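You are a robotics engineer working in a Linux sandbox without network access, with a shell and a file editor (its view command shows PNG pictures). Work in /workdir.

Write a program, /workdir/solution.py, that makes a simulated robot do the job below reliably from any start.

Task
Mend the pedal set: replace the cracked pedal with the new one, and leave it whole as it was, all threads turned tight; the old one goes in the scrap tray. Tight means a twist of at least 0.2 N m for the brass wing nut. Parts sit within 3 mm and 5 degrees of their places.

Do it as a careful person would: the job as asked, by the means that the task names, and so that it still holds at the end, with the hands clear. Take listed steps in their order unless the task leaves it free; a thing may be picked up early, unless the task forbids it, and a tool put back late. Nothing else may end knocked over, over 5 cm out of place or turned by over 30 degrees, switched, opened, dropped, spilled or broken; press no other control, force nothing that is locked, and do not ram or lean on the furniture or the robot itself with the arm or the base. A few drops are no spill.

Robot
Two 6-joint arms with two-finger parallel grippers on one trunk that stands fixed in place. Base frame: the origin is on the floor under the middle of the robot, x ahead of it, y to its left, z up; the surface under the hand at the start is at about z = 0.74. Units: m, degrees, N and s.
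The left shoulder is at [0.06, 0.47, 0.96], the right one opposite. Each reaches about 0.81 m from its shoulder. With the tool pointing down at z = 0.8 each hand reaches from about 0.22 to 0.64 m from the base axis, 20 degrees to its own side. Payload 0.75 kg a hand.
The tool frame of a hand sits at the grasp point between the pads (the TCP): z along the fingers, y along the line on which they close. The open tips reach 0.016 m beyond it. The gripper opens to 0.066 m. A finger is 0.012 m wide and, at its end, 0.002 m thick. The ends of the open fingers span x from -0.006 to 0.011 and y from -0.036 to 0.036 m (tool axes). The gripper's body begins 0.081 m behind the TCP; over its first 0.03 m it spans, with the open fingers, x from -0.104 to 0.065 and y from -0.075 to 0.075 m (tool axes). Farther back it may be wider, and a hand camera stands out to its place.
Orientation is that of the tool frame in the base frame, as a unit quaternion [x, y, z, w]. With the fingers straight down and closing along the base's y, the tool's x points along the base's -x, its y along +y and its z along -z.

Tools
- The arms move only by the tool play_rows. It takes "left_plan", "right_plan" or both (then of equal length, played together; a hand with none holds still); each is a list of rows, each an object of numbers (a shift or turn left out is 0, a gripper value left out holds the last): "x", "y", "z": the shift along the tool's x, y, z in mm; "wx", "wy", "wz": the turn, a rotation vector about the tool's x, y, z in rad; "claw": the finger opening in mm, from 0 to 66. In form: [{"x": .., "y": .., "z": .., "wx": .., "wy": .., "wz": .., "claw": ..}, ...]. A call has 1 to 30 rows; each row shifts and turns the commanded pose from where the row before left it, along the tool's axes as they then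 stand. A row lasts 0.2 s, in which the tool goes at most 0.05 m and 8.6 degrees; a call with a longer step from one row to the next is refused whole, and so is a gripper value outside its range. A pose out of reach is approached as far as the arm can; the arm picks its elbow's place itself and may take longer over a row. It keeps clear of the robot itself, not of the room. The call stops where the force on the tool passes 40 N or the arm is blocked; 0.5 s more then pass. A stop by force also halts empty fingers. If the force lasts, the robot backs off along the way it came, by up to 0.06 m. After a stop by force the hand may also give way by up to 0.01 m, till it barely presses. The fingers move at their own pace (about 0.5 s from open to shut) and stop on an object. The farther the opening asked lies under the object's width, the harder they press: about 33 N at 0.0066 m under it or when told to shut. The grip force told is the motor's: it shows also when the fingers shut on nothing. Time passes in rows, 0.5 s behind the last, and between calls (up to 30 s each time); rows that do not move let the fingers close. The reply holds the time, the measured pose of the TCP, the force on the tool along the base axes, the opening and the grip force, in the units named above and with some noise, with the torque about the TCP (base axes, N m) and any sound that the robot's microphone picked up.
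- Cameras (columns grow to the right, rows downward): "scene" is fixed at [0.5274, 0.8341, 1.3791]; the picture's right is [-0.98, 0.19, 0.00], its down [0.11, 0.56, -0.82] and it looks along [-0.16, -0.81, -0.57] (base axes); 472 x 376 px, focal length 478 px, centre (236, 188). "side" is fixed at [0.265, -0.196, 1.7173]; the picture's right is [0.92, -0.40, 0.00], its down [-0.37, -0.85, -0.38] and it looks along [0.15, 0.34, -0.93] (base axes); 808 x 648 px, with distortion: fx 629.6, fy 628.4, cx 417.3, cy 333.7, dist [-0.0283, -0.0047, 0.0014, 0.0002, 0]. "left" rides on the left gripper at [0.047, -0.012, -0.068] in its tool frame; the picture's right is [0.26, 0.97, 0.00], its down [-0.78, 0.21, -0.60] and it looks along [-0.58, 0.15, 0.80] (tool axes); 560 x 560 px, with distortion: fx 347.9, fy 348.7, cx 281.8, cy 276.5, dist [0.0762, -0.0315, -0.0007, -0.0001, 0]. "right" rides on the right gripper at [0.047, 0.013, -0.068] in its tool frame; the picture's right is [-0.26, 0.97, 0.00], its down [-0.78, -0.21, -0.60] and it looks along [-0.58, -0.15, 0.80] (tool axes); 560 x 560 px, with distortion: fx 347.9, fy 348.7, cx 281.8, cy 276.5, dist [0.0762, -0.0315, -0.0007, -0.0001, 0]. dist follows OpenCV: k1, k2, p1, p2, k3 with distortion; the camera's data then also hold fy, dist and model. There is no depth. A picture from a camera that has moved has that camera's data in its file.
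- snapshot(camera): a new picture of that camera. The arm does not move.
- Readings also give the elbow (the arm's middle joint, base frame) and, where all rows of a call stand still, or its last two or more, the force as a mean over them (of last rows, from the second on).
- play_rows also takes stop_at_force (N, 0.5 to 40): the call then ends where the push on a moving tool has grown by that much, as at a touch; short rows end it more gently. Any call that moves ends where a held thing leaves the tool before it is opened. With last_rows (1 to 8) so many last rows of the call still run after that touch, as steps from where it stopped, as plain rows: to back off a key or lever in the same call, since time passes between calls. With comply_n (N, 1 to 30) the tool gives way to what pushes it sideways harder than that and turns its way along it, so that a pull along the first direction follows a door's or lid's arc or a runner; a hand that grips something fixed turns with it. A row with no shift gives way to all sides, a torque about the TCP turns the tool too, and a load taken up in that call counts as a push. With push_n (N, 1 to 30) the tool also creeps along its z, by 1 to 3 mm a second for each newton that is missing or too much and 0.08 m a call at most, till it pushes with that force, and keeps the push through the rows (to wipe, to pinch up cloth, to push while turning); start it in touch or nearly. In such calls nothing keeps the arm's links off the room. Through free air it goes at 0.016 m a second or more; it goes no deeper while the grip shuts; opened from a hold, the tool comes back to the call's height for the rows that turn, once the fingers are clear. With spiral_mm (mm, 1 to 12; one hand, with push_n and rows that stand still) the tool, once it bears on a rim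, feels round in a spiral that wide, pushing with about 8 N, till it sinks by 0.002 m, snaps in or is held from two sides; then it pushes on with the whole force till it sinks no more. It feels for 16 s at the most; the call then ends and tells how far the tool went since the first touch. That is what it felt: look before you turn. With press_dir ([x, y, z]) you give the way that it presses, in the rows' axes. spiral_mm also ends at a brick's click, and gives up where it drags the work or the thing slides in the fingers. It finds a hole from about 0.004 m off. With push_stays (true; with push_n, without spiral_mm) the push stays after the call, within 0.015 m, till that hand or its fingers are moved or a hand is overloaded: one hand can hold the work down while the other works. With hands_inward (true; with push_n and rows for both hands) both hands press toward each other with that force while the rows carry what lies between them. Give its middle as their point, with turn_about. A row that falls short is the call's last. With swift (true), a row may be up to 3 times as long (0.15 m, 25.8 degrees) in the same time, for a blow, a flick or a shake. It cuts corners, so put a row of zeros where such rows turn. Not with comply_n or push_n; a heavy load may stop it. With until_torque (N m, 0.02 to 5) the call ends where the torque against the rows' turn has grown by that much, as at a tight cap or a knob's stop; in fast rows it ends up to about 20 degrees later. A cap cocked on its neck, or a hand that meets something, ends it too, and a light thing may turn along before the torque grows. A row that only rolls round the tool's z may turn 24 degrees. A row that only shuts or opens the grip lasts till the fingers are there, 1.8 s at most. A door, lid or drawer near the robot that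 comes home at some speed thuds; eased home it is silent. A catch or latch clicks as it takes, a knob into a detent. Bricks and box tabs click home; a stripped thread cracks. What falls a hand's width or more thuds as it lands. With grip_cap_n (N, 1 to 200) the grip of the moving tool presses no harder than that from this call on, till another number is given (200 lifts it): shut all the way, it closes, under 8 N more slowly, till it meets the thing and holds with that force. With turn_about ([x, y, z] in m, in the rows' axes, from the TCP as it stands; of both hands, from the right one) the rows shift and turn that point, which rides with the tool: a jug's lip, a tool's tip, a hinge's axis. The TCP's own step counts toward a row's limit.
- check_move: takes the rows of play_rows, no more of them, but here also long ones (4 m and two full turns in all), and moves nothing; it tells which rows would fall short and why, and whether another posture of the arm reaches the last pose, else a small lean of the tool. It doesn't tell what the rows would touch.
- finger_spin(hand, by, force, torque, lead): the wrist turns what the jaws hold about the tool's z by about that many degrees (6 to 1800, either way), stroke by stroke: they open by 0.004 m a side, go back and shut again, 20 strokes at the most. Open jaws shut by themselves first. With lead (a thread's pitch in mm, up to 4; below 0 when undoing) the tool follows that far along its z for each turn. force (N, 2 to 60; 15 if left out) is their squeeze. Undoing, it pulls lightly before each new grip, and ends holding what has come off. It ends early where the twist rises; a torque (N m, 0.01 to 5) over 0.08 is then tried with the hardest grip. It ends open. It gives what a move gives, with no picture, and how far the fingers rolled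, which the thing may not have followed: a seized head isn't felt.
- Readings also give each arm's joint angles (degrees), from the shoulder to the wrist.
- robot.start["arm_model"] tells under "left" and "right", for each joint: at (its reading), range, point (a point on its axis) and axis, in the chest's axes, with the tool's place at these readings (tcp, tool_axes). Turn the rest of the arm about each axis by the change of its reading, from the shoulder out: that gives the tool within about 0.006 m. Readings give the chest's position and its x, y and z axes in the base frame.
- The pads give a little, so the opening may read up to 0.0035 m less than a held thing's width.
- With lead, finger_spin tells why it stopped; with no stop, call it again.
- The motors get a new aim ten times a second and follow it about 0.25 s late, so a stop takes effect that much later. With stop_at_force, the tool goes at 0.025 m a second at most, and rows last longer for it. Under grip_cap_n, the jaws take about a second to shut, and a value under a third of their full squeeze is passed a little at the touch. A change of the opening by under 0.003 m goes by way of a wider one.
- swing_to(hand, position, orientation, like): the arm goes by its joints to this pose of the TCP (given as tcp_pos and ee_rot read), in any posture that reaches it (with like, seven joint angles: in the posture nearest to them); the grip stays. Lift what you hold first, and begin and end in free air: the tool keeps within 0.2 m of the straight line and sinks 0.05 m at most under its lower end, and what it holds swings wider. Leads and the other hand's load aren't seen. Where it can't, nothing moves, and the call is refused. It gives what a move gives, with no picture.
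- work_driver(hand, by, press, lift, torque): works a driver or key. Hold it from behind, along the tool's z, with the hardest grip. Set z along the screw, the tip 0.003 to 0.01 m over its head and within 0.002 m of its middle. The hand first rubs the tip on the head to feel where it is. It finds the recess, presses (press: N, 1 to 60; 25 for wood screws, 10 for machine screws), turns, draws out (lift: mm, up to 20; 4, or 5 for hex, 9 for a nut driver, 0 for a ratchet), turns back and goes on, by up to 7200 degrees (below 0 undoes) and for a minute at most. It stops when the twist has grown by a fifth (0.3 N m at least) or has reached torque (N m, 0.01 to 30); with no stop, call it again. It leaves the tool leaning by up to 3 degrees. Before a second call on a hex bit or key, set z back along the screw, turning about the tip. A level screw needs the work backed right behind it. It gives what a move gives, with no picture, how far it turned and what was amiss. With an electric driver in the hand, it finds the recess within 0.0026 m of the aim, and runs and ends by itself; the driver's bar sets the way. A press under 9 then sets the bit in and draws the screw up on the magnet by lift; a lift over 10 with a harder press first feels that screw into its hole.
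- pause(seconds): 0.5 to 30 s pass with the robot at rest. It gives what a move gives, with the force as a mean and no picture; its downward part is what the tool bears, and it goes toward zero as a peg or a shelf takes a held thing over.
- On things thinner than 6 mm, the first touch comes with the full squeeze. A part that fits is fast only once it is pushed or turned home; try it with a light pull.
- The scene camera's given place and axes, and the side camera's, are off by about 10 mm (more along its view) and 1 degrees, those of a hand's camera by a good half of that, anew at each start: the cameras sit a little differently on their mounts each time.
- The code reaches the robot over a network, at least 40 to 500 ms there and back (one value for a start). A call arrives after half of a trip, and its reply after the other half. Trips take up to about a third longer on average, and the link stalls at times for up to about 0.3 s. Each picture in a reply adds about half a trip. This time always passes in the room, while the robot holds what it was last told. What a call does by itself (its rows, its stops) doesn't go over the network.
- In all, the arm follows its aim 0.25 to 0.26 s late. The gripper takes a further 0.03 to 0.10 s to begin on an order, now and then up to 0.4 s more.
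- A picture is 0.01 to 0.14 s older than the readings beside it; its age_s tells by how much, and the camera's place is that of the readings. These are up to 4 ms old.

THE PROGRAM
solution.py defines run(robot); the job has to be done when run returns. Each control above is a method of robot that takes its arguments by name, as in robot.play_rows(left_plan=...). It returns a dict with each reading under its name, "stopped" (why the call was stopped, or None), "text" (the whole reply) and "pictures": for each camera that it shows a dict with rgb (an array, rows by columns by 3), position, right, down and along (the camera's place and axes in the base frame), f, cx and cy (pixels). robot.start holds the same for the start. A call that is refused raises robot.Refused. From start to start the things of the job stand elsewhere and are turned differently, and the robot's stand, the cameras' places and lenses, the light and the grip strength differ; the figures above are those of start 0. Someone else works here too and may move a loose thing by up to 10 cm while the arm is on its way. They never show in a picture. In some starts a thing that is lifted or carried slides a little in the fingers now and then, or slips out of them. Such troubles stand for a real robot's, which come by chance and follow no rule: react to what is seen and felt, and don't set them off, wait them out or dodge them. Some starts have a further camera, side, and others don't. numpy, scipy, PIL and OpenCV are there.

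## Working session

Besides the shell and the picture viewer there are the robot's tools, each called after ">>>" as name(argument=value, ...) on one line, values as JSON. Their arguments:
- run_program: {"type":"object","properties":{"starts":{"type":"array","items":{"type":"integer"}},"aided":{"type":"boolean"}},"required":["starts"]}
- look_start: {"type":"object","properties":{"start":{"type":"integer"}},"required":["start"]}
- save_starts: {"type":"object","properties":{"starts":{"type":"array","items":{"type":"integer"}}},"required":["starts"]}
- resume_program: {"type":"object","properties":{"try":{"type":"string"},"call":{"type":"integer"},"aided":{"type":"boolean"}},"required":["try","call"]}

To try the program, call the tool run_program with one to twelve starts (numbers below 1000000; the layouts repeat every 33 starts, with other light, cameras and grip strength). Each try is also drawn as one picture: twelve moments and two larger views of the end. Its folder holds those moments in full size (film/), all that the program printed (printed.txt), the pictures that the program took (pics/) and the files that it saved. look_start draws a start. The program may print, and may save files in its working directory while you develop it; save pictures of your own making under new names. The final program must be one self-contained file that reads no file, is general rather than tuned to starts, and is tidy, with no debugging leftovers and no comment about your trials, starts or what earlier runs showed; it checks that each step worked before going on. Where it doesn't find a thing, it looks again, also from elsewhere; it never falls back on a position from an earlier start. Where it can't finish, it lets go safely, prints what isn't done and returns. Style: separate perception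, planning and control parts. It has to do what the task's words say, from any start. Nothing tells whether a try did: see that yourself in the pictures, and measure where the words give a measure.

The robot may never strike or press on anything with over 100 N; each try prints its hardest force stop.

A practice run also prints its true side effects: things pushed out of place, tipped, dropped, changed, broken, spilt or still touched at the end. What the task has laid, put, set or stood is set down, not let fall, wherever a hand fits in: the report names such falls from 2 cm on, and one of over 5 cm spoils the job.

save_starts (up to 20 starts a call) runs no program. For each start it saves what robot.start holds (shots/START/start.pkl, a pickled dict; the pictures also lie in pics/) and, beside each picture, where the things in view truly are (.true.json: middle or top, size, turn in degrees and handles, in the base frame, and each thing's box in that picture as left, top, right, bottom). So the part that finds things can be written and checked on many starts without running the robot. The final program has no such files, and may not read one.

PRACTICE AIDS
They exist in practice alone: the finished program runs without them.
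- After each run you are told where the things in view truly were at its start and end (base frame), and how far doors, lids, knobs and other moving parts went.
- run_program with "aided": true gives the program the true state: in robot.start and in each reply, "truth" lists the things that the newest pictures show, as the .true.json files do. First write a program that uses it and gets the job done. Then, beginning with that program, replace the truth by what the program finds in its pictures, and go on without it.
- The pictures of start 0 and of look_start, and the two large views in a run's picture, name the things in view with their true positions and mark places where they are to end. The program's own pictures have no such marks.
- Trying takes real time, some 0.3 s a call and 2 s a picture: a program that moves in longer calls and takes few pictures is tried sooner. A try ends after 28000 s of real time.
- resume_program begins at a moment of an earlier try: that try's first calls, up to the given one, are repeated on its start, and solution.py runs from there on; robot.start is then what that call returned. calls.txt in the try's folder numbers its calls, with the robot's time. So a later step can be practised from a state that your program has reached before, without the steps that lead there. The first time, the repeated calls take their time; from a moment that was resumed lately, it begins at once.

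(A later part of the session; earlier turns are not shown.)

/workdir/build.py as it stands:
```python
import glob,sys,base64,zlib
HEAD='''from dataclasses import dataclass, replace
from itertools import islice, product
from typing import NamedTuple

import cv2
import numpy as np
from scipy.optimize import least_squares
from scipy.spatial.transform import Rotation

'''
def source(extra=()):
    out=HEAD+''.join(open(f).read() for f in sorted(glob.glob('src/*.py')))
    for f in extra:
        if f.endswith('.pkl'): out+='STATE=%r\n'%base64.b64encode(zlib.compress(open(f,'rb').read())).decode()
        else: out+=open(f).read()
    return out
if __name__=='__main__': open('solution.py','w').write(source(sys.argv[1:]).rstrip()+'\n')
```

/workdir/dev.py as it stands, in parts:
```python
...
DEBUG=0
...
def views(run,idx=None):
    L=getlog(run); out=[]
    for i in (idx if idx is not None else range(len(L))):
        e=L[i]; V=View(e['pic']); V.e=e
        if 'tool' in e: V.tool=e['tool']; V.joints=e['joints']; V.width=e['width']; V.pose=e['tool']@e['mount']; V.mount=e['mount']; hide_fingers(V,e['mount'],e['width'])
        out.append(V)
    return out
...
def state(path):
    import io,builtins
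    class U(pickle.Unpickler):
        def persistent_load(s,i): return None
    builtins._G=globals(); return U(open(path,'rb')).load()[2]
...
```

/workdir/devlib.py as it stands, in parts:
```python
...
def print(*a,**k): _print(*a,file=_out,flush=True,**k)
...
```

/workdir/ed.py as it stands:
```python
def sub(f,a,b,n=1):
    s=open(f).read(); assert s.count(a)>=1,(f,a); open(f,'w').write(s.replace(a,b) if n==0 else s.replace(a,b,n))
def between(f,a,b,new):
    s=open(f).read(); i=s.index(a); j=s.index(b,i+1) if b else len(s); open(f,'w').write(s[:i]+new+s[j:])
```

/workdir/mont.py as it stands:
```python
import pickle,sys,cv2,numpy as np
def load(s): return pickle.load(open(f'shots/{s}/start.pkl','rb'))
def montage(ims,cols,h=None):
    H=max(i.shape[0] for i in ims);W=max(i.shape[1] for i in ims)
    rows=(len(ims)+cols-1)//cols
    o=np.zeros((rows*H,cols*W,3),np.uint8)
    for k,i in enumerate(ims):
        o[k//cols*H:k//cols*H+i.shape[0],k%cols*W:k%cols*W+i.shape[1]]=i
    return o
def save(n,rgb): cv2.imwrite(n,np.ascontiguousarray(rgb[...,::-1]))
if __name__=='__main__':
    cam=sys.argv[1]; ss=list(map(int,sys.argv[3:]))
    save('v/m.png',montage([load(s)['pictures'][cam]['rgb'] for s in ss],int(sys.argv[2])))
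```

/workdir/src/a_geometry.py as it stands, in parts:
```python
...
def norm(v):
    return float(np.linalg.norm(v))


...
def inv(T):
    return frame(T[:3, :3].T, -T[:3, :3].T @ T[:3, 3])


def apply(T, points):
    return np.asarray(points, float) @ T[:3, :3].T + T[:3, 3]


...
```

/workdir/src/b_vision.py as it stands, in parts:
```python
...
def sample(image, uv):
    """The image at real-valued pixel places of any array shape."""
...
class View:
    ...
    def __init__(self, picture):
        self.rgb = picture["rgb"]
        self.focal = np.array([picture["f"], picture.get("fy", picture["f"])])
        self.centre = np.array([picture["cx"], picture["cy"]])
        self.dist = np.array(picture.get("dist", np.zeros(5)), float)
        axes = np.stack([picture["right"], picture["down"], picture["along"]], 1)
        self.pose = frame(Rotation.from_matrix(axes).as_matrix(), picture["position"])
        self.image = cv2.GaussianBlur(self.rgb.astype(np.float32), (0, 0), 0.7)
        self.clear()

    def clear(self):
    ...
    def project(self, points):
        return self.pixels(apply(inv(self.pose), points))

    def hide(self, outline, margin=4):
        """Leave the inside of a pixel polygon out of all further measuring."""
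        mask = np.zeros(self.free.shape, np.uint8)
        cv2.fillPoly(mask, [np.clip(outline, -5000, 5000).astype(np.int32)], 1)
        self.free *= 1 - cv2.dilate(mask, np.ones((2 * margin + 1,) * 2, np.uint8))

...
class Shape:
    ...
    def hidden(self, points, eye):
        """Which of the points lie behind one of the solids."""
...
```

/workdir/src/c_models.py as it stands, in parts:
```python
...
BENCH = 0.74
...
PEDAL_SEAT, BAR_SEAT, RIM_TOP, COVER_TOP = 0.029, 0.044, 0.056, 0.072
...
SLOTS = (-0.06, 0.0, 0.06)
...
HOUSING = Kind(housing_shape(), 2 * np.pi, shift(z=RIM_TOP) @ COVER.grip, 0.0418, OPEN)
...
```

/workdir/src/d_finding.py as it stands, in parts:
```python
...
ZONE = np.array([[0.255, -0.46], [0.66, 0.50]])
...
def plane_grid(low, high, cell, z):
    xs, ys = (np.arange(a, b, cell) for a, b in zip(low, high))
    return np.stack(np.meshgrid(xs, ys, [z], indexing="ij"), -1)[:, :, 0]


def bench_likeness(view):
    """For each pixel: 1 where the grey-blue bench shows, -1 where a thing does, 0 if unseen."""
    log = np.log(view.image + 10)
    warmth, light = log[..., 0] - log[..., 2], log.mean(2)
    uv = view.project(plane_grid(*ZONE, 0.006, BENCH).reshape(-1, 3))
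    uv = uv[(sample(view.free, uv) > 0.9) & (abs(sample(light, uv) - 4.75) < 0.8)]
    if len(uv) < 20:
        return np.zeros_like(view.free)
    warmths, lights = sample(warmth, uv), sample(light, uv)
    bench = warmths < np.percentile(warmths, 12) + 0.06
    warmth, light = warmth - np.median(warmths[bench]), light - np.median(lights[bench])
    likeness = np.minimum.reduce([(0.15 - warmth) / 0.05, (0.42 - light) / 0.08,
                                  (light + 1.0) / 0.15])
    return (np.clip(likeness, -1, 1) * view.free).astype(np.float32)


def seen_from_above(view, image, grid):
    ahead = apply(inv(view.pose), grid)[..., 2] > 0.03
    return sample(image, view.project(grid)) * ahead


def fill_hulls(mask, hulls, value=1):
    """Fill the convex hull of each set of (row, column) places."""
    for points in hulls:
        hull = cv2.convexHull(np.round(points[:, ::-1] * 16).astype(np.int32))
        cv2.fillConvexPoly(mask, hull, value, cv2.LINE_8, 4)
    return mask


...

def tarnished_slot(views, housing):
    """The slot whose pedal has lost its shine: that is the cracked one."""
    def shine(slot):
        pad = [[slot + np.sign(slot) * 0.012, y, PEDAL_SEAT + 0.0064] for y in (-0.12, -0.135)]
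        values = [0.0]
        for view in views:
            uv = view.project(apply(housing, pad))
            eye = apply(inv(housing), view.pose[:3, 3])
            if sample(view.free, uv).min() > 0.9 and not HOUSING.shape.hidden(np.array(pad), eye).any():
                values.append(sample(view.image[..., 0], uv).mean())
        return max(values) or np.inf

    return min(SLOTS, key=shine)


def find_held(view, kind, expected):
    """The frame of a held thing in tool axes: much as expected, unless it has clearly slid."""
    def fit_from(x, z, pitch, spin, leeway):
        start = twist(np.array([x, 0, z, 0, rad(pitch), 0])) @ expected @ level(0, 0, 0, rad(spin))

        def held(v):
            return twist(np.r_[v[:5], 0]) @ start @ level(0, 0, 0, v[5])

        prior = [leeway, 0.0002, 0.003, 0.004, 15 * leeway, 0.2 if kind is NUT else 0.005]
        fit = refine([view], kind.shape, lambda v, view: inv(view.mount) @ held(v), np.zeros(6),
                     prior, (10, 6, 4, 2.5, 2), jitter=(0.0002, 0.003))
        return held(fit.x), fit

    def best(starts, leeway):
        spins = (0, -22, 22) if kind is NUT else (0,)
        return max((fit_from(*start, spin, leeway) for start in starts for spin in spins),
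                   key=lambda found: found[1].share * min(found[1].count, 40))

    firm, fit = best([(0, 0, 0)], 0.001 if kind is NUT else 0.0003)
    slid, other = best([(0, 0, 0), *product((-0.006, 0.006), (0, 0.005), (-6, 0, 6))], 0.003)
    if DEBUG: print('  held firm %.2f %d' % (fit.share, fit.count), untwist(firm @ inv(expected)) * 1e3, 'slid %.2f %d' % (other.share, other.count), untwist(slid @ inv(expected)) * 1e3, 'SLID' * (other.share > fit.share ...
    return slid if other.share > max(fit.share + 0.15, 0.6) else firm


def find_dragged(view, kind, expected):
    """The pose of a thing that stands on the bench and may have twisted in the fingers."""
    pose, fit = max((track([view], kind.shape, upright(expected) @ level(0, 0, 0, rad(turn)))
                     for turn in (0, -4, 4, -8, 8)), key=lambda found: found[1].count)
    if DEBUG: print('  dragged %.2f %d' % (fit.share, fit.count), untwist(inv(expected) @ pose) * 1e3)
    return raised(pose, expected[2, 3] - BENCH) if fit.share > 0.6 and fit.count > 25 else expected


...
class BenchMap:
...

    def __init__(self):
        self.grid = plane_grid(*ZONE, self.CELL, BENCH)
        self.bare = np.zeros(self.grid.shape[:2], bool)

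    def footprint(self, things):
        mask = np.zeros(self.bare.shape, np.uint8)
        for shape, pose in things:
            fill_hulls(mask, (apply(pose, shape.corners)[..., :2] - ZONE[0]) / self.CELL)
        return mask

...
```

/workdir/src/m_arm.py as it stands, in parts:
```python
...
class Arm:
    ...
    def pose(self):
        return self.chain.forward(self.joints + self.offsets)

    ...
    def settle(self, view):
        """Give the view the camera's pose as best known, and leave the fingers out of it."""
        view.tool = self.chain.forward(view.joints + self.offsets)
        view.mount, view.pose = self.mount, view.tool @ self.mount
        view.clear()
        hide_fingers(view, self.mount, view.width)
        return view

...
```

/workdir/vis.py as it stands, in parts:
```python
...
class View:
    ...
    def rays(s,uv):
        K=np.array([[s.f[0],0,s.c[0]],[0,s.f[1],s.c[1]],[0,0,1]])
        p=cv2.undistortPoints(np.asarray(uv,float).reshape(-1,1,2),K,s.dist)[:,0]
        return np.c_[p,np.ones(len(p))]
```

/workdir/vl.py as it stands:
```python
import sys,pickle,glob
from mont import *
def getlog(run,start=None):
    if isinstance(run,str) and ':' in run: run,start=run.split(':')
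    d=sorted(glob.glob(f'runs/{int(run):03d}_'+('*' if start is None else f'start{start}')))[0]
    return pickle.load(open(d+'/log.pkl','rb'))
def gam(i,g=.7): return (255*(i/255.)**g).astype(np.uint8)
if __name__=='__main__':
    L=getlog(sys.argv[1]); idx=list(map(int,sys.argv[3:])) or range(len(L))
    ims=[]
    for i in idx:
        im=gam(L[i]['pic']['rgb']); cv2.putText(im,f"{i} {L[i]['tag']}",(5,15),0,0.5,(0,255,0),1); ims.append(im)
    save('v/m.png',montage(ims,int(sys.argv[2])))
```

```bash
cd /workdir && awk '/^== restore/{p=1} p' runs/028_start2/trace.txt | sed -n '33,100p' | cut -c1-110; grep -n "CHECKPOINT 13" runs/028_start2/trace.txt; sed -n '965,972p' runs/028_start2/calls.txt | cut -c1-400
```

```text
     creep [-0.09 -0.64 -0.26  3.53 -1.    0.37] [-0.8 10.1 -7.5]
  dragged 0.91 69 [ 3.95 -0.08 -0.26 -3.56 -0.86 76.06]
  slid housing [ 3.77  0.88  0.26  0.   -0.   75.69] [-0.8 10.1 -7.5] 0.0429
     creep [  6.85  -1.04  -0.19  -1.07   9.9  -43.71] [ 6.9 -1.7 -7.3]
     creep [  7.47  -0.91  -0.17  -2.27  11.41 -21.42] [  3.5   0.  -10.2]
     creep [ 7.82 -0.81 -0.17 -2.43 11.26 -9.78] [ 9.9 -6.  -9.7]
     creep [ 7.84 -0.84 -0.31 -0.83  7.68 -3.4 ] [ 9.5 -6.1 -8. ]
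     creep [ 8.08 -0.89 -0.33  1.7   6.64  5.66] [ 7.3 -5.7 -9.2]
     creep [ 8.08 -0.89 -0.33  1.66  6.58  8.34] [ 8.7 -8.9 -8.7]
     creep [ 8.08 -0.89 -0.33  1.59  6.52 12.82] [ 10.4 -10.5  -8.5]
     creep [ 8.02 -0.83 -0.35  4.21  5.58 14.73] [ 10.5 -10.3  -9.7]
     creep [ 8.03 -0.7  -0.39  7.69  2.85 17.61] [ 13.3 -13.6  -8. ]
     creep [ 8.11 -0.77 -0.39  7.7   2.85 17.6 ] [ 4.1 -7.3 -9.1]
     creep [ 7.91 -0.23 -0.48  4.08  1.21 17.55] [-5.3  0.1 -9.6]
     creep [ 7.5   0.23 -0.58  2.2   0.36 19.33] [-10.4   3.   -8.8]
     creep [ 7.41  0.3  -0.56 -0.47  1.29 19.22] [-12.8   3.4  -8.2]
     creep [ 7.34  0.22 -0.56 -0.48  1.29 19.22] [-4.9 -3.9 -4.7]
     creep [ 7.28  0.15 -0.56 -0.48  1.28 19.21] [-8.  -2.1 -3.9]
     creep [ 7.27  0.14 -0.55 -2.28  0.45 19.16] [-9.  -1.8 -2.7]
     creep [ 7.13  0.13 -0.45 -2.29  0.45 19.17] [ 0.1 -9.7 -1.5]
     creep [ 6.96  0.15 -0.5  -3.01  6.6  14.52] [-8.4 -4.2 -5.1]
     creep [ 6.83  0.   -0.3  -2.94  6.65 10.05] [-4.3 -9.5 -2.6]
     creep [ 6.69 -0.01 -0.3  -2.95  6.64 10.05] [ -0.6 -12.7  -4.1]
     creep [ 6.26 -0.04 -0.31 -1.05  7.5   3.84] [ -2.6 -12.4  -3.6]
     creep [ -9.59   0.02  -0.36  -0.12  -0.97 -21.01] [  3.8 -11.5  -3.5]
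     creep [ -9.75   0.15  -0.36  -0.13  -0.97 -21.  ] [  4.7 -12.   -2.9]
     creep [ -9.8    0.22  -0.39   4.34  -1.08 -20.83] [  7.2 -12.8  -2.7]
     creep [ -9.73   0.27  -0.5    3.36  -3.71 -18.11] [-9.4  1.  -7.5]
     creep [ -9.81   0.34  -0.6    3.35  -3.71 -18.11] [-5.2 -0.3 -6. ]
     creep [ -9.81   0.34  -0.6    3.35  -3.71 -18.11] [-7.1  1.9 -5.3]
     creep [ -9.87   0.26  -0.6    3.31  -3.73 -16.34] [-8.4  4.4 -3.2]
     creep [ -9.85   0.23  -0.63   3.23  -8.07 -16.25] [-5.1  0.7 -2.7]
     creep [ -9.79   0.3   -0.72   1.43  -8.9  -16.29] [-8.5  4.9 -3.6]
  dragged 0.91 68 [ 0.53 -0.18 -0.69 -2.22 -8.68  8.73]
  slid housing [-10.06   0.54   0.69  -0.     0.    25.06] [-8.5  4.9 -3.6] 0.043
     creep [-10.14   0.34  -0.69  -2.06  -0.95 -25.11] [-9.6  5.9 -3.9]
     creep [-10.14   0.34  -0.69  -2.08  -1.   -22.41] [-7.7  7.1 -2.1]
     creep [-10.14   0.34  -0.69  -2.08  -1.   -22.41] [-1.8  3.   0.4]
     creep [-10.12   0.33  -0.71  -1.26  -2.77 -20.57] [-2.   3.6  0.7]
     creep [-10.05   0.39  -0.62  -2.27  -5.4  -16.05] [3.5 0.3 0.6]
     creep [ -9.95   0.3   -0.66  -0.58  -8.96 -13.22] [5.7 0.  0.7]
     creep [ -9.88   0.38  -0.76  -0.58  -8.95 -13.22] [0.5 5.  1.4]
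     creep [-9.8   0.31 -0.76 -0.63 -9.   -8.76] [4.4 2.3 1.7]
     creep [-9.74  0.39 -0.76 -0.63 -9.   -8.75] [6.8 2.9 2.7]
     creep [-9.66  0.32 -0.76 -0.62 -9.   -8.76] [6.2 3.2 2.8]
     creep [ -9.51   0.32  -0.78   0.24 -10.75  -8.69] [4.4 6.7 2.5]
     creep [ -9.51   0.32  -0.88   0.24 -10.75  -8.69] [0.7 9.8 1.9]
     creep [ -9.37   0.33  -0.88   0.25 -10.74  -8.69] [3.  9.5 3.9]
     creep [ -9.29   0.27  -0.88   0.23 -10.78  -6.01] [-0.8 13.   3.2]
     creep [ -8.87   0.3   -1.09   0.27 -10.76  -6.02] [8.8 6.7 5.4]
     creep [ -8.71   0.17  -1.09   0.28 -10.76  -6.04] [9.1 7.8 7.3]
     creep [-8.5   0.13 -1.08  1.25 -8.17 -6.07] [ 4.5 12.3  4.3]
     creep [16.17 -2.09 -0.81 10.15 13.4  31.09] [3.5 5.  4. ]
     creep [16.25 -2.16 -0.71 10.16 13.41 31.09] [-1.1  8.2  0.4]
     creep [16.32 -2.22 -0.71 10.16 13.41 31.08] [1.3 5.7 1.1]
     creep [16.32 -2.22 -0.71 10.16 13.41 31.08] [-1.7  5.   0.7]
     creep [16.46 -2.21 -0.71 10.23 13.48 26.62] [-4.3  7.3 -0.9]
     creep [16.46 -2.21 -0.71 10.25 13.53 23.94] [-2.1  4.6  0.2]
     creep [16.46 -2.21 -0.71 10.25 13.53 23.94] [ 0.6  0.7 -0.1]
     creep [16.46 -2.22 -0.71  8.45 12.71 23.9 ] [-2.7  2.7 -0.2]
     creep [16.47 -2.24 -0.72  7.49 10.13 23.93] [ 5.7 -6.4  0.4]
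     creep [16.47 -2.24 -0.72  7.49 10.13 23.93] [ 6.8 -8.1  0. ]
     creep [16.46 -2.09 -0.62  7.49 10.14 23.95] [ 5.3 -6.6  0. ]
     creep [16.46 -2.09 -0.62  7.49 10.14 23.95] [  6.3 -10.7  -0.3]
     creep [16.38 -2.03 -0.62  7.48 10.14 23.96] [  7.1 -10.7  -1.1]
  dragged 0.92 71 [ -1.63  -0.45  -0.5   -6.66  10.41 -31.59]
  slid housing [ 15.84   0.69   0.52  -0.    -0.   -55.67] [  7.1 -10.7  -1.1] 0.0424
     creep [15.77 -1.75 -0.5  -0.01  0.69 55.67] [ 1.3 -6.7 -3.5]
415:CHECKPOINT 13 call 909
965 1903.2 s play_rows
966 1905.0 s play_rows
967 1906.8 s play_rows
968 1908.3 s play_rows
969 1909.9 s play_rows
970 1911.7 s play_rows
971 1913.2 s play_rows
972 1914.8 s play_rows
```

```bash
cd /workdir && awk '/^== take_off_cover/{p=1} p' runs/028_start11/trace.txt | cut -c1-200 | head -20; grep -n "spot" runs/028_start11/trace.txt; sed -n '386,400p' runs/028_start11/calls.txt; echo; sed -n '1,40p' runs/028_start8/trace.txt | grep -v creep | cut -c1-190; python3 - <<'E'
from vl import *
L=getlog('28:11'); print([(i,e['n']) for i,e in enumerate(L)][-6:])
L=getlog('28:8'); print([(i,e['n']) for i,e in enumerate(L) if 35<e['n']<80])
E
```

```text
== take_off_cover call 380 t 706 cpu 26
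  track share 0.82 n 89 [ -1.05  -1.   -12.58] [0.32 0.33 1.48]
  reach cover [1.48 0.19 0.42 2.14 2.96 2.54]
  width 0.0417
  held firm 0.96 94 [-0.19 -0.05 -0.71 -2.64 -3.86 -1.27] slid 0.96 94 [-0.48 -0.05 -0.84 -2.61 -6.81 -1.14] 
~~~~~~~~~~~^^^^^^^^^
  File "solution.py", line 1312, in follow
    while way and not self.play_part(way[:24], lead):
                      ~~~~~~~~~~~~~~^^^^^^^^^^^^^^^^
  File "solution.py", line 1324, in play_part
    if self.play_aims(np.array(aims) + self.strain):
       ~~~~~~~~~~~~~~^^^^^^^^^^^^^^^^^^^^^^^^^^^^^^
  File "solution.py", line 1343, in play_aims
    self.play(rows[k:k + 30])
    ~~~~~~~~~^^^^^^^^^^^^^^^^
  File "solution.py", line 1242, in play
    raise Dropped(f"the {self.load} slipped out")
<run_path>.Dropped: the cover slipped out

During handling of the above exception, another exception occurred:
40:== choose_spots call 113 t 226 cpu 19
42: spot cover [0.41 0.24] 0.0
43: spot bar [0.37 0.36] 0.0
44: spot left nut [0.28 0.41] -90.0
45: spot right nut [ 0.41 -0.21] 0.0
386 722.6 s play_rows
387 723.8 s play_rows
388 725.5 s play_rows
389 726.7 s play_rows
390 727.9 s play_rows
391 729.0 s play_rows
392 730.1 s play_rows
393 731.3 s play_rows
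394 732.4 s play_rows
395 734.3 s play_rows
396 736.4 s play_rows
397 736.8 s snapshot
398 741.9 s play_rows
399 742.3 s snapshot
400 742.9 s snapshot

== survey call 0 t 0 cpu 2
 seek housing False (array([535.76, 146.8 ]), '-86.7', '0.83')
 seek housing True (array([539.99, 145.97]), '-86.5', '0.84')
  offsets 6 [-0.   -0.09  0.1   0.09 -0.1   1.82] [ 0.   -0.13  0.23 -0.03 -0.06  2.04] [0.01 0.08 0.12 0.04 0.06 0.09] [0.76 0.96 0.94 0.96 0.87 0.9 ]
 seek tray True (array([ 538.4 , -195.84]), '-11.5', '0.97')
  offsets 6 [ 0.   -0.09  0.18 -3.23 -0.25 -0.75] [ 0.   -0.    0.34 -4.01 -0.16 -1.01] [0.01 0.08 0.12 0.06 0.06 0.13] [1.   1.   1.   1.   0.95 0.7 ]
 seek new pedal True (array([578.73, -67.2 ]), '-104.3', '1.00')
 seek new pedal True (array([578.59, -67.48]), '-104.0', '1.00')
 seek new pedal True (array([574.89, -55.79]), '-102.9', '1.00')
  first joints [0.34 0.92] [ 2.47 -7.79 -1.52] [-0.08  0.25 -0.31]
CHECKPOINT 1 call 42
== arrange call 42 t 96 cpu 13
 draw right [-0.06  0.   -0.    0.    0.35  0.  ] [ 0.53 -0.08] -103.26613281369309
 seek new pedal True (array([572.19, -59.28]), '-103.0', '1.00')
  [54] stopped in row 6 (right hand): the force on the tool passed its limit at 41 N (the readings are from after the stop); the commanded pose is now the measured one
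  reach new pedal [ 21.52   2.67 -23.8   16.35  20.32  24.98]
again: the fingers do not get round the new pedal
 draw right [-0.06  0.   -0.    0.    0.35  0.  ] [ 0.53 -0.08] -103.03620779393245
  recheck new pedal [ 0.61  0.97 -6.29]
  reach new pedal [ 0.88 -0.9  -0.93  2.34  4.2   2.39]
  width 0.0158
   slide [1.13 0.65 0.36 3.39 6.07 1.7 ] [13.6 14.7 -8.6] [ 0.06  0.16 -0.39  0.29  0.52 -0.25]
   slide [-0.42  0.67 -0.09 -3.88  2.37  1.73] [12.8 15.3 -7.5] [ 0.    0.19 -0.47  0.47  0.39 -0.49]
  slid new pedal [-0.54  1.83 -0.08 -0.69 -0.71 -1.98] [11.4 13.1 -7.1] 0.0158
 seek new pedal True (array([533.07, -77.48]), '-102.7', '1.00')
 stage to [ 0.48 -0.3 ] -100.0 [-0.    0.   -0.   -0.    0.17  0.  ]
  recheck new pedal [ 0.16 -0.55  0.73]
  reach new pedal [ 0.27 -0.76 -0.4   2.68  2.02 -5.4 ]
  width 0.0155
  held firm 0.73 45 [ 0.26  0.02  4.23  2.79  7.49 -2.57] slid 0.83 40 [ 7.01  0.13  4.31  2.7  -4.09 -4.96] 
  held firm 0.85 52 [ 0.11 -0.03 -0.14 -0.21  6.24  0.42] slid 0.89 54 [ 0.26  0.03 -0.48  1.31 13.76  1.13] 
  lay new pedal [ 1.21  0.36  0.53  0.05 -2.3  -1.24] [-1.1 -1.2  2.1]
 seek new pedal True (array([ 478.46, -300.46]), '-99.8', '1.00')
 route gap 0.0 12
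  track share 0.94 n 105 [-0.67  0.52  0.37] [0.32 0.33 1.48]
  reach housing [ 0.14 -0.63  0.72  1.47  2.31  2.41]
  width 0.0418
[(38, 374), (39, 376), (40, 385), (41, 397), (42, 399), (43, 400)]
[(15, 36), (16, 38), (17, 42), (18, 47), (19, 50), (20, 59)]
```

```bash
cd /workdir && python3 - <<'E'
from dev import *
ims=[]
for run,idx in (('28:11',[41,42]),('28:8',[19,20])):
    L=getlog(run)
    for i in idx:
        e=L[i]; ims.append(gam(e['pic']['rgb'])); print(run,i,e['tool'][:3,3],e['tool'][:3,2],np.degrees(e['joints']),e['width'])
save('v/m.png',cv2.resize(montage(ims,4),None,fx=.65,fy=.65,interpolation=cv2.INTER_AREA))
E
ls runs/028_start8/film; sed -n '48,58p' runs/028_start8/calls.txt
```

```text
28:11 41 [0.354 0.026 0.868] [-0.01   0.012 -1.   ] [ 56.465  41.881  62.756  -0.212  77.193 -35.113] 0.0417
28:11 42 [0.409 0.245 0.81 ] [ 0.011 -0.013 -1.   ] [ 32.754  25.408 105.195   0.125  49.42   31.572] 0.0316
28:8 19 [ 0.477 -0.059  0.961] [ 0.528 -0.195 -0.827] [ 54.415  42.809  49.471 -29.665  79.944 -99.562] 0.0659
28:8 20 [ 0.497 -0.044  0.81 ] [ 0.336 -0.083 -0.938] [  49.222   57.718   46.027  -15.65    68.109 -109.228] 0.0364
00_0s.png
01_20s.png
02_39s.png
03_65s.png
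04_82s.png
05_103s.png
06_132s.png
07_157s.png
08_187s.png
09_221s.png
10_262s.png
11_309s.png
48 115.5 s play_rows
49 117.0 s play_rows
50 117.4 s snapshot
51 120.0 s play_rows
52 121.4 s play_rows
53 122.5 s play_rows
54 124.7 s play_rows
55 126.2 s play_rows
56 128.0 s play_rows
57 130.6 s play_rows
58 131.8 s play_rows
```

View /workdir/v/m.png

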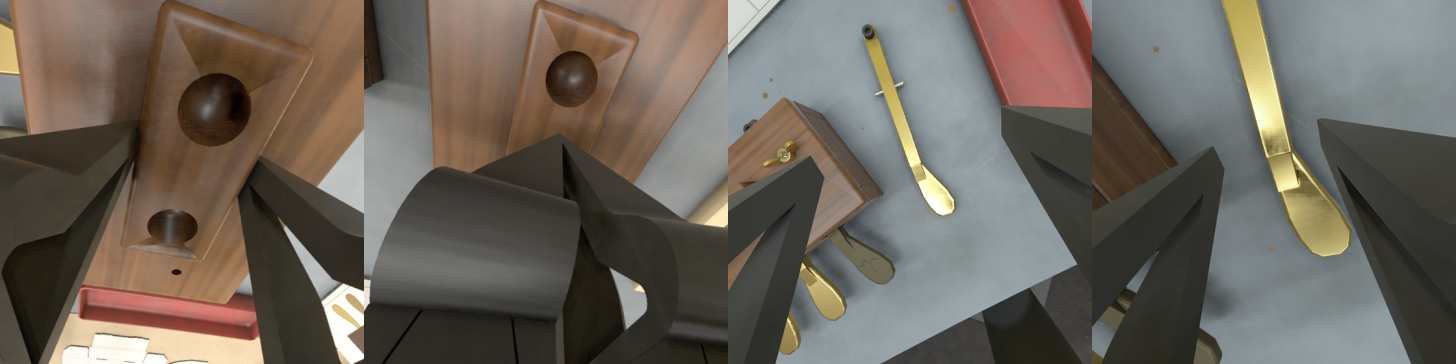

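```bash
cd /workdir && cp -r src src_bak4
python3 - <<'E'
from ed import *
f='src/b_vision.py'
sub(f,'''        self.image = cv2.GaussianBlur(self.rgb.astype(np.float32), (0, 0), 0.7)
''','''        self.image = cv2.GaussianBlur(self.rgb.astype(np.float32), (0, 0), 0.7)
        self.front = 0.0                # the x of the bench's front edge, once that is known
''')
sub(f,'''    def hide(self, outline, margin=4):''','''    def rays(self):
        """For each pixel the way in which it looks, in base axes."""
        flat = (np.moveaxis(np.indices(self.free.shape)[::-1], 0, -1) - self.centre) / self.focal
        r2 = (flat ** 2).sum(2, keepdims=True)
        flat /= 1 + r2 * (self.dist[0] + r2 * self.dist[1])
        return np.dstack([flat, np.ones(self.free.shape)]) @ self.pose[:3, :3].T

    def hide(self, outline, margin=4):''')
f='src/d_finding.py'
sub(f,'''    """For each pixel: 1 where the grey-blue bench shows, -1 where a thing does, 0 if unseen."""
''','''    """For each pixel: 1 where the grey-blue bench shows, -1 where a thing does, else 0."""
    eye = view.pose[:3, 3]
    known = view.free * (view.rays() @ [eye[2] - BENCH, 0, view.front + 0.003 - eye[0]] > 0)
''')
sub(f,'uv = uv[(sample(view.free, uv) > 0.9) & (abs','uv = uv[(sample(known, uv) > 0.9) & (abs')
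sub(f,'return (np.clip(likeness, -1, 1) * view.free).astype','return (np.clip(likeness, -1, 1) * known).astype')
sub(f,'''def fill_hulls(mask''','''def front_edge(views):
    """The x of the bench's front edge: the farthest step in colour that runs all along it."""
    grid, steps = plane_grid((0.15, -0.4), (0.4, 0.4), 0.004, BENCH), []
    for view in views:
        colour = sample(np.log(view.image + 10), view.project(grid))
        usable = ((seen_from_above(view, view.free, grid)[:-4] > 0.9)
                  & (seen_from_above(view, bench_likeness(view), grid)[4:] > 0.9))
        steps.append(np.where(usable, np.linalg.norm(colour[4:] - colour[:-4], axis=2), -1))
    steps = np.hstack(steps)
    seen, sharp = (steps >= 0).sum(1), (steps > 0.15).sum(1)
    if DEBUG > 2: print((sharp / np.maximum(seen, 1) * 10).astype(int), seen.min(), seen.max())
    rows = np.flatnonzero((sharp > 0.6 * seen) & (sharp > 60))
    return float(grid[rows[-1] + 1, 0, 0]) if len(rows) else None


def fill_hulls(mask''')
between(f,'def tarnished_slot','def find_held','''def dull_slots(view, housing):
    """The slots whose pedals show in the view and have lost their shine, as a cracked one has."""
    eye, shine = apply(inv(housing), view.pose[:3, 3]), {}
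    for slot in SLOTS:
        pad = np.array([[1.2 * slot, y, PEDAL_SEAT + 0.0064] for y in (-0.12, -0.135)])
        uv = view.project(apply(housing, pad))
        if sample(view.free, uv).min() > 0.9 and not HOUSING.shape.hidden(pad, eye).any():
            shine[slot] = sample(view.image[..., 0], uv).mean()
    return [slot for slot, value in shine.items() if value < 0.5 * max(shine.values())]


''')
sub(f,'for turn in (0, -4, 4, -8, 8)), key','for turn in range(-24, 25, 4)), key')
sub(f,'''    def __init__(self):
        self.grid = plane_grid(*ZONE, self.CELL, BENCH)
''','''    def __init__(self, front=0.0):
        self.front = front
        self.corner = np.maximum(ZONE[0], [front + 0.005, -np.inf])
        self.grid = plane_grid(self.corner, ZONE[1], self.CELL, BENCH)
''')
sub(f,"[..., :2] - ZONE[0]) / self.CELL)","[..., :2] - self.corner) / self.CELL)")
E
cat > t29.py <<'E'
from dev import *
import dev
for d in sorted(glob.glob('runs/02[78]_*')):
    run=d[5:8]+':'+d.split('start')[1]
    J=state(d+'/state_1.pkl'); L=getlog(run); idx=[i for i,e in enumerate(L) if e['tag']=='survey']
    Vs=[J.hands.arms[v.e['cam']].settle(v) for v in views(run,idx)]; dev.DEBUG=3
    print(run,front_edge(Vs),[dull_slots(v,J.scene.poses['housing']) for v in Vs if v.e['cam']=='left'])
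E
python3 t29.py
```

```text
[ 0  0  0  0  0  0  0  0 10 10  9  9  9  9  3  0  0  0  0  0  0  0  0  0  0  1  3  2  1  1  2  1  0  0  0  0  0  1  1  1  1  1  1  1  1  1  1  1  1  1  1  1  0  0  0  0  0  0  0] 0 1127
027:0 0.20600000000000004 [[0.06], [0.06], [], [0.06], [0.06], [0.06], [0.06], [0.06], []]
[0 0 0 0 0 0 0 0 9 9 9 9 8 1 0 0 0 0 0 0 0 0 0 0 0 0 0 0 0 0 0 0 0 0 0 0 0 0 1 1 1 1 1 1 1 1 1 2 2 2 2 2 2 1 1 1 1 1 1] 0 686
027:1 0.20200000000000004 [[0.06], [], [], [0.06], [0.06], [], [0.06], []]
[ 0  0  0  0  0  0  0  0  0  0  0 10 10  0  0  0  0  0 10  9  9  9  9  9  7  1  0  0  1  0  1  1  2  2  2  2  2  2  1  1  1  2  2  1  1  1  1  1  1  1  0  1  2  2  1  1  0  0  0] 0 914
027:24 0.2500000000000001 [[0.06], [0.06], [0.06], [0.06], [0.06], [0.06], [0.06], []]
[ 0  0  0  0  0  0  0 10 10 10  8  4  2  5  7  6  5  7  5  6  5  7  7  6  5  5  5  5  6  6  6  8  9  9  9  8  1  0  0  0  0  1  1  2  2  2  2  2  2  2  2  2  2  3  4  3  3  3  2] 0 1086
028:10 0.29400000000000015 [[0.06], [0.06], [], [0.06], [0.06], [0.06], [0.06], [0.06]]
[ 0  0  0 10 10 10  2  2  5  9  9  9  9  7  0  0  0  0  0  0  0  0  0  0  0  0  0  0  0  0  0  0  0  1  1  1  1  1  1  1  1  1  1  1  1  2  2  2  2  2  2  2  1  2  2  2  2  1  1] 0 881
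028:11 0.20600000000000004 [[0.06], [0.06], [0.06], [], [0.06], [0.06], [0.06], [0.06]]
[ 0  0  0  0  0 10 10 10  7  9  9  9  9  5  0  0  0  0  0  0  0  0  0  0  0  0  0  0  0  1  2  1  0  0  0  0  1  1  1  1  1  1  2  1  1  1  1  1  1  1  1  1  1  1  1  1  2  2  2] 0 883
028:2 0.20200000000000004 [[0.06], [], [0.06], [0.06], [], [0.06], [0.06], []]
[ 0  0  0  0  0 10 10 10 10 10  7  5  6  6  7  5  6  7  7  7  9  9 10  9 10  7  4  1  0  0  0  0  1  0  0  0  0  1  2  2  2  2  2  2  2  2  2  1  1  1  1  1  0  0  0  0  0  1  1] 0 948
028:3 0.2540000000000001 [[0.06], [], [0.06], [0.06], [], [0.06], [], [0.06], [0.06]]
[ 0  0  0  0  0  0 10  9  9  9  9  5  1  0  0  0  0  0  0  0  0  0  0  0  0  0  0  0  1  1  1  0  0  0  0  0  0  0  0  0  0  0  0  0  0  1  1  1  1  1  1  2  2  1  1  1  1  1  1] 0 858
028:5 0.19400000000000003 [[0.06], [0.06], [0.06], [], [], [0.06], [0.06], []]
[ 0  0  0  0  0  0  0  0  0  0  0 10  0  0 10  0  0  0 10 10 10 10 10 10  9  9  7  3  0  0  0  0  0  0  0  0  0  0  0  0  0  0  1  1  1  1  0  0  0  0  0  0  0  0  0  0  0  0  0] 0 929
028:7 0.2580000000000001 [[0.06], [], [], [], [], [], [], []]
[ 0  0  0  0  0  0  0  0  0  0  0  0  0  0  0  0  0  0  0  0  0  0  0  0 10  0 10 10 10 10  9  9  9 10  9  9  9  2  0  0  0  0  0  0  0  0  0  0  0  0  0  0  0  0  1  2  2  2  2] 0 1207
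028:8 0.29800000000000015 [[0.06], [0.06], [0.06], [0.06], [0.06], [], [0.06], [0.06], []]
[ 0  0  0  0 10 10 10  0  9  9 10 10  9  1  0  0  0  0  0  0  0  0  0  0  0  1  1  1  1  2  2  1  1  1  2  2  2  1  1  1  1  1  1  1  1  1  1  1  1  1  1  1  1  1  1  1  1  1  1] 0 860
028:9 0.20200000000000004 [[0.06], [0.06], [0.06], [0.06], [], [], [], []]
```

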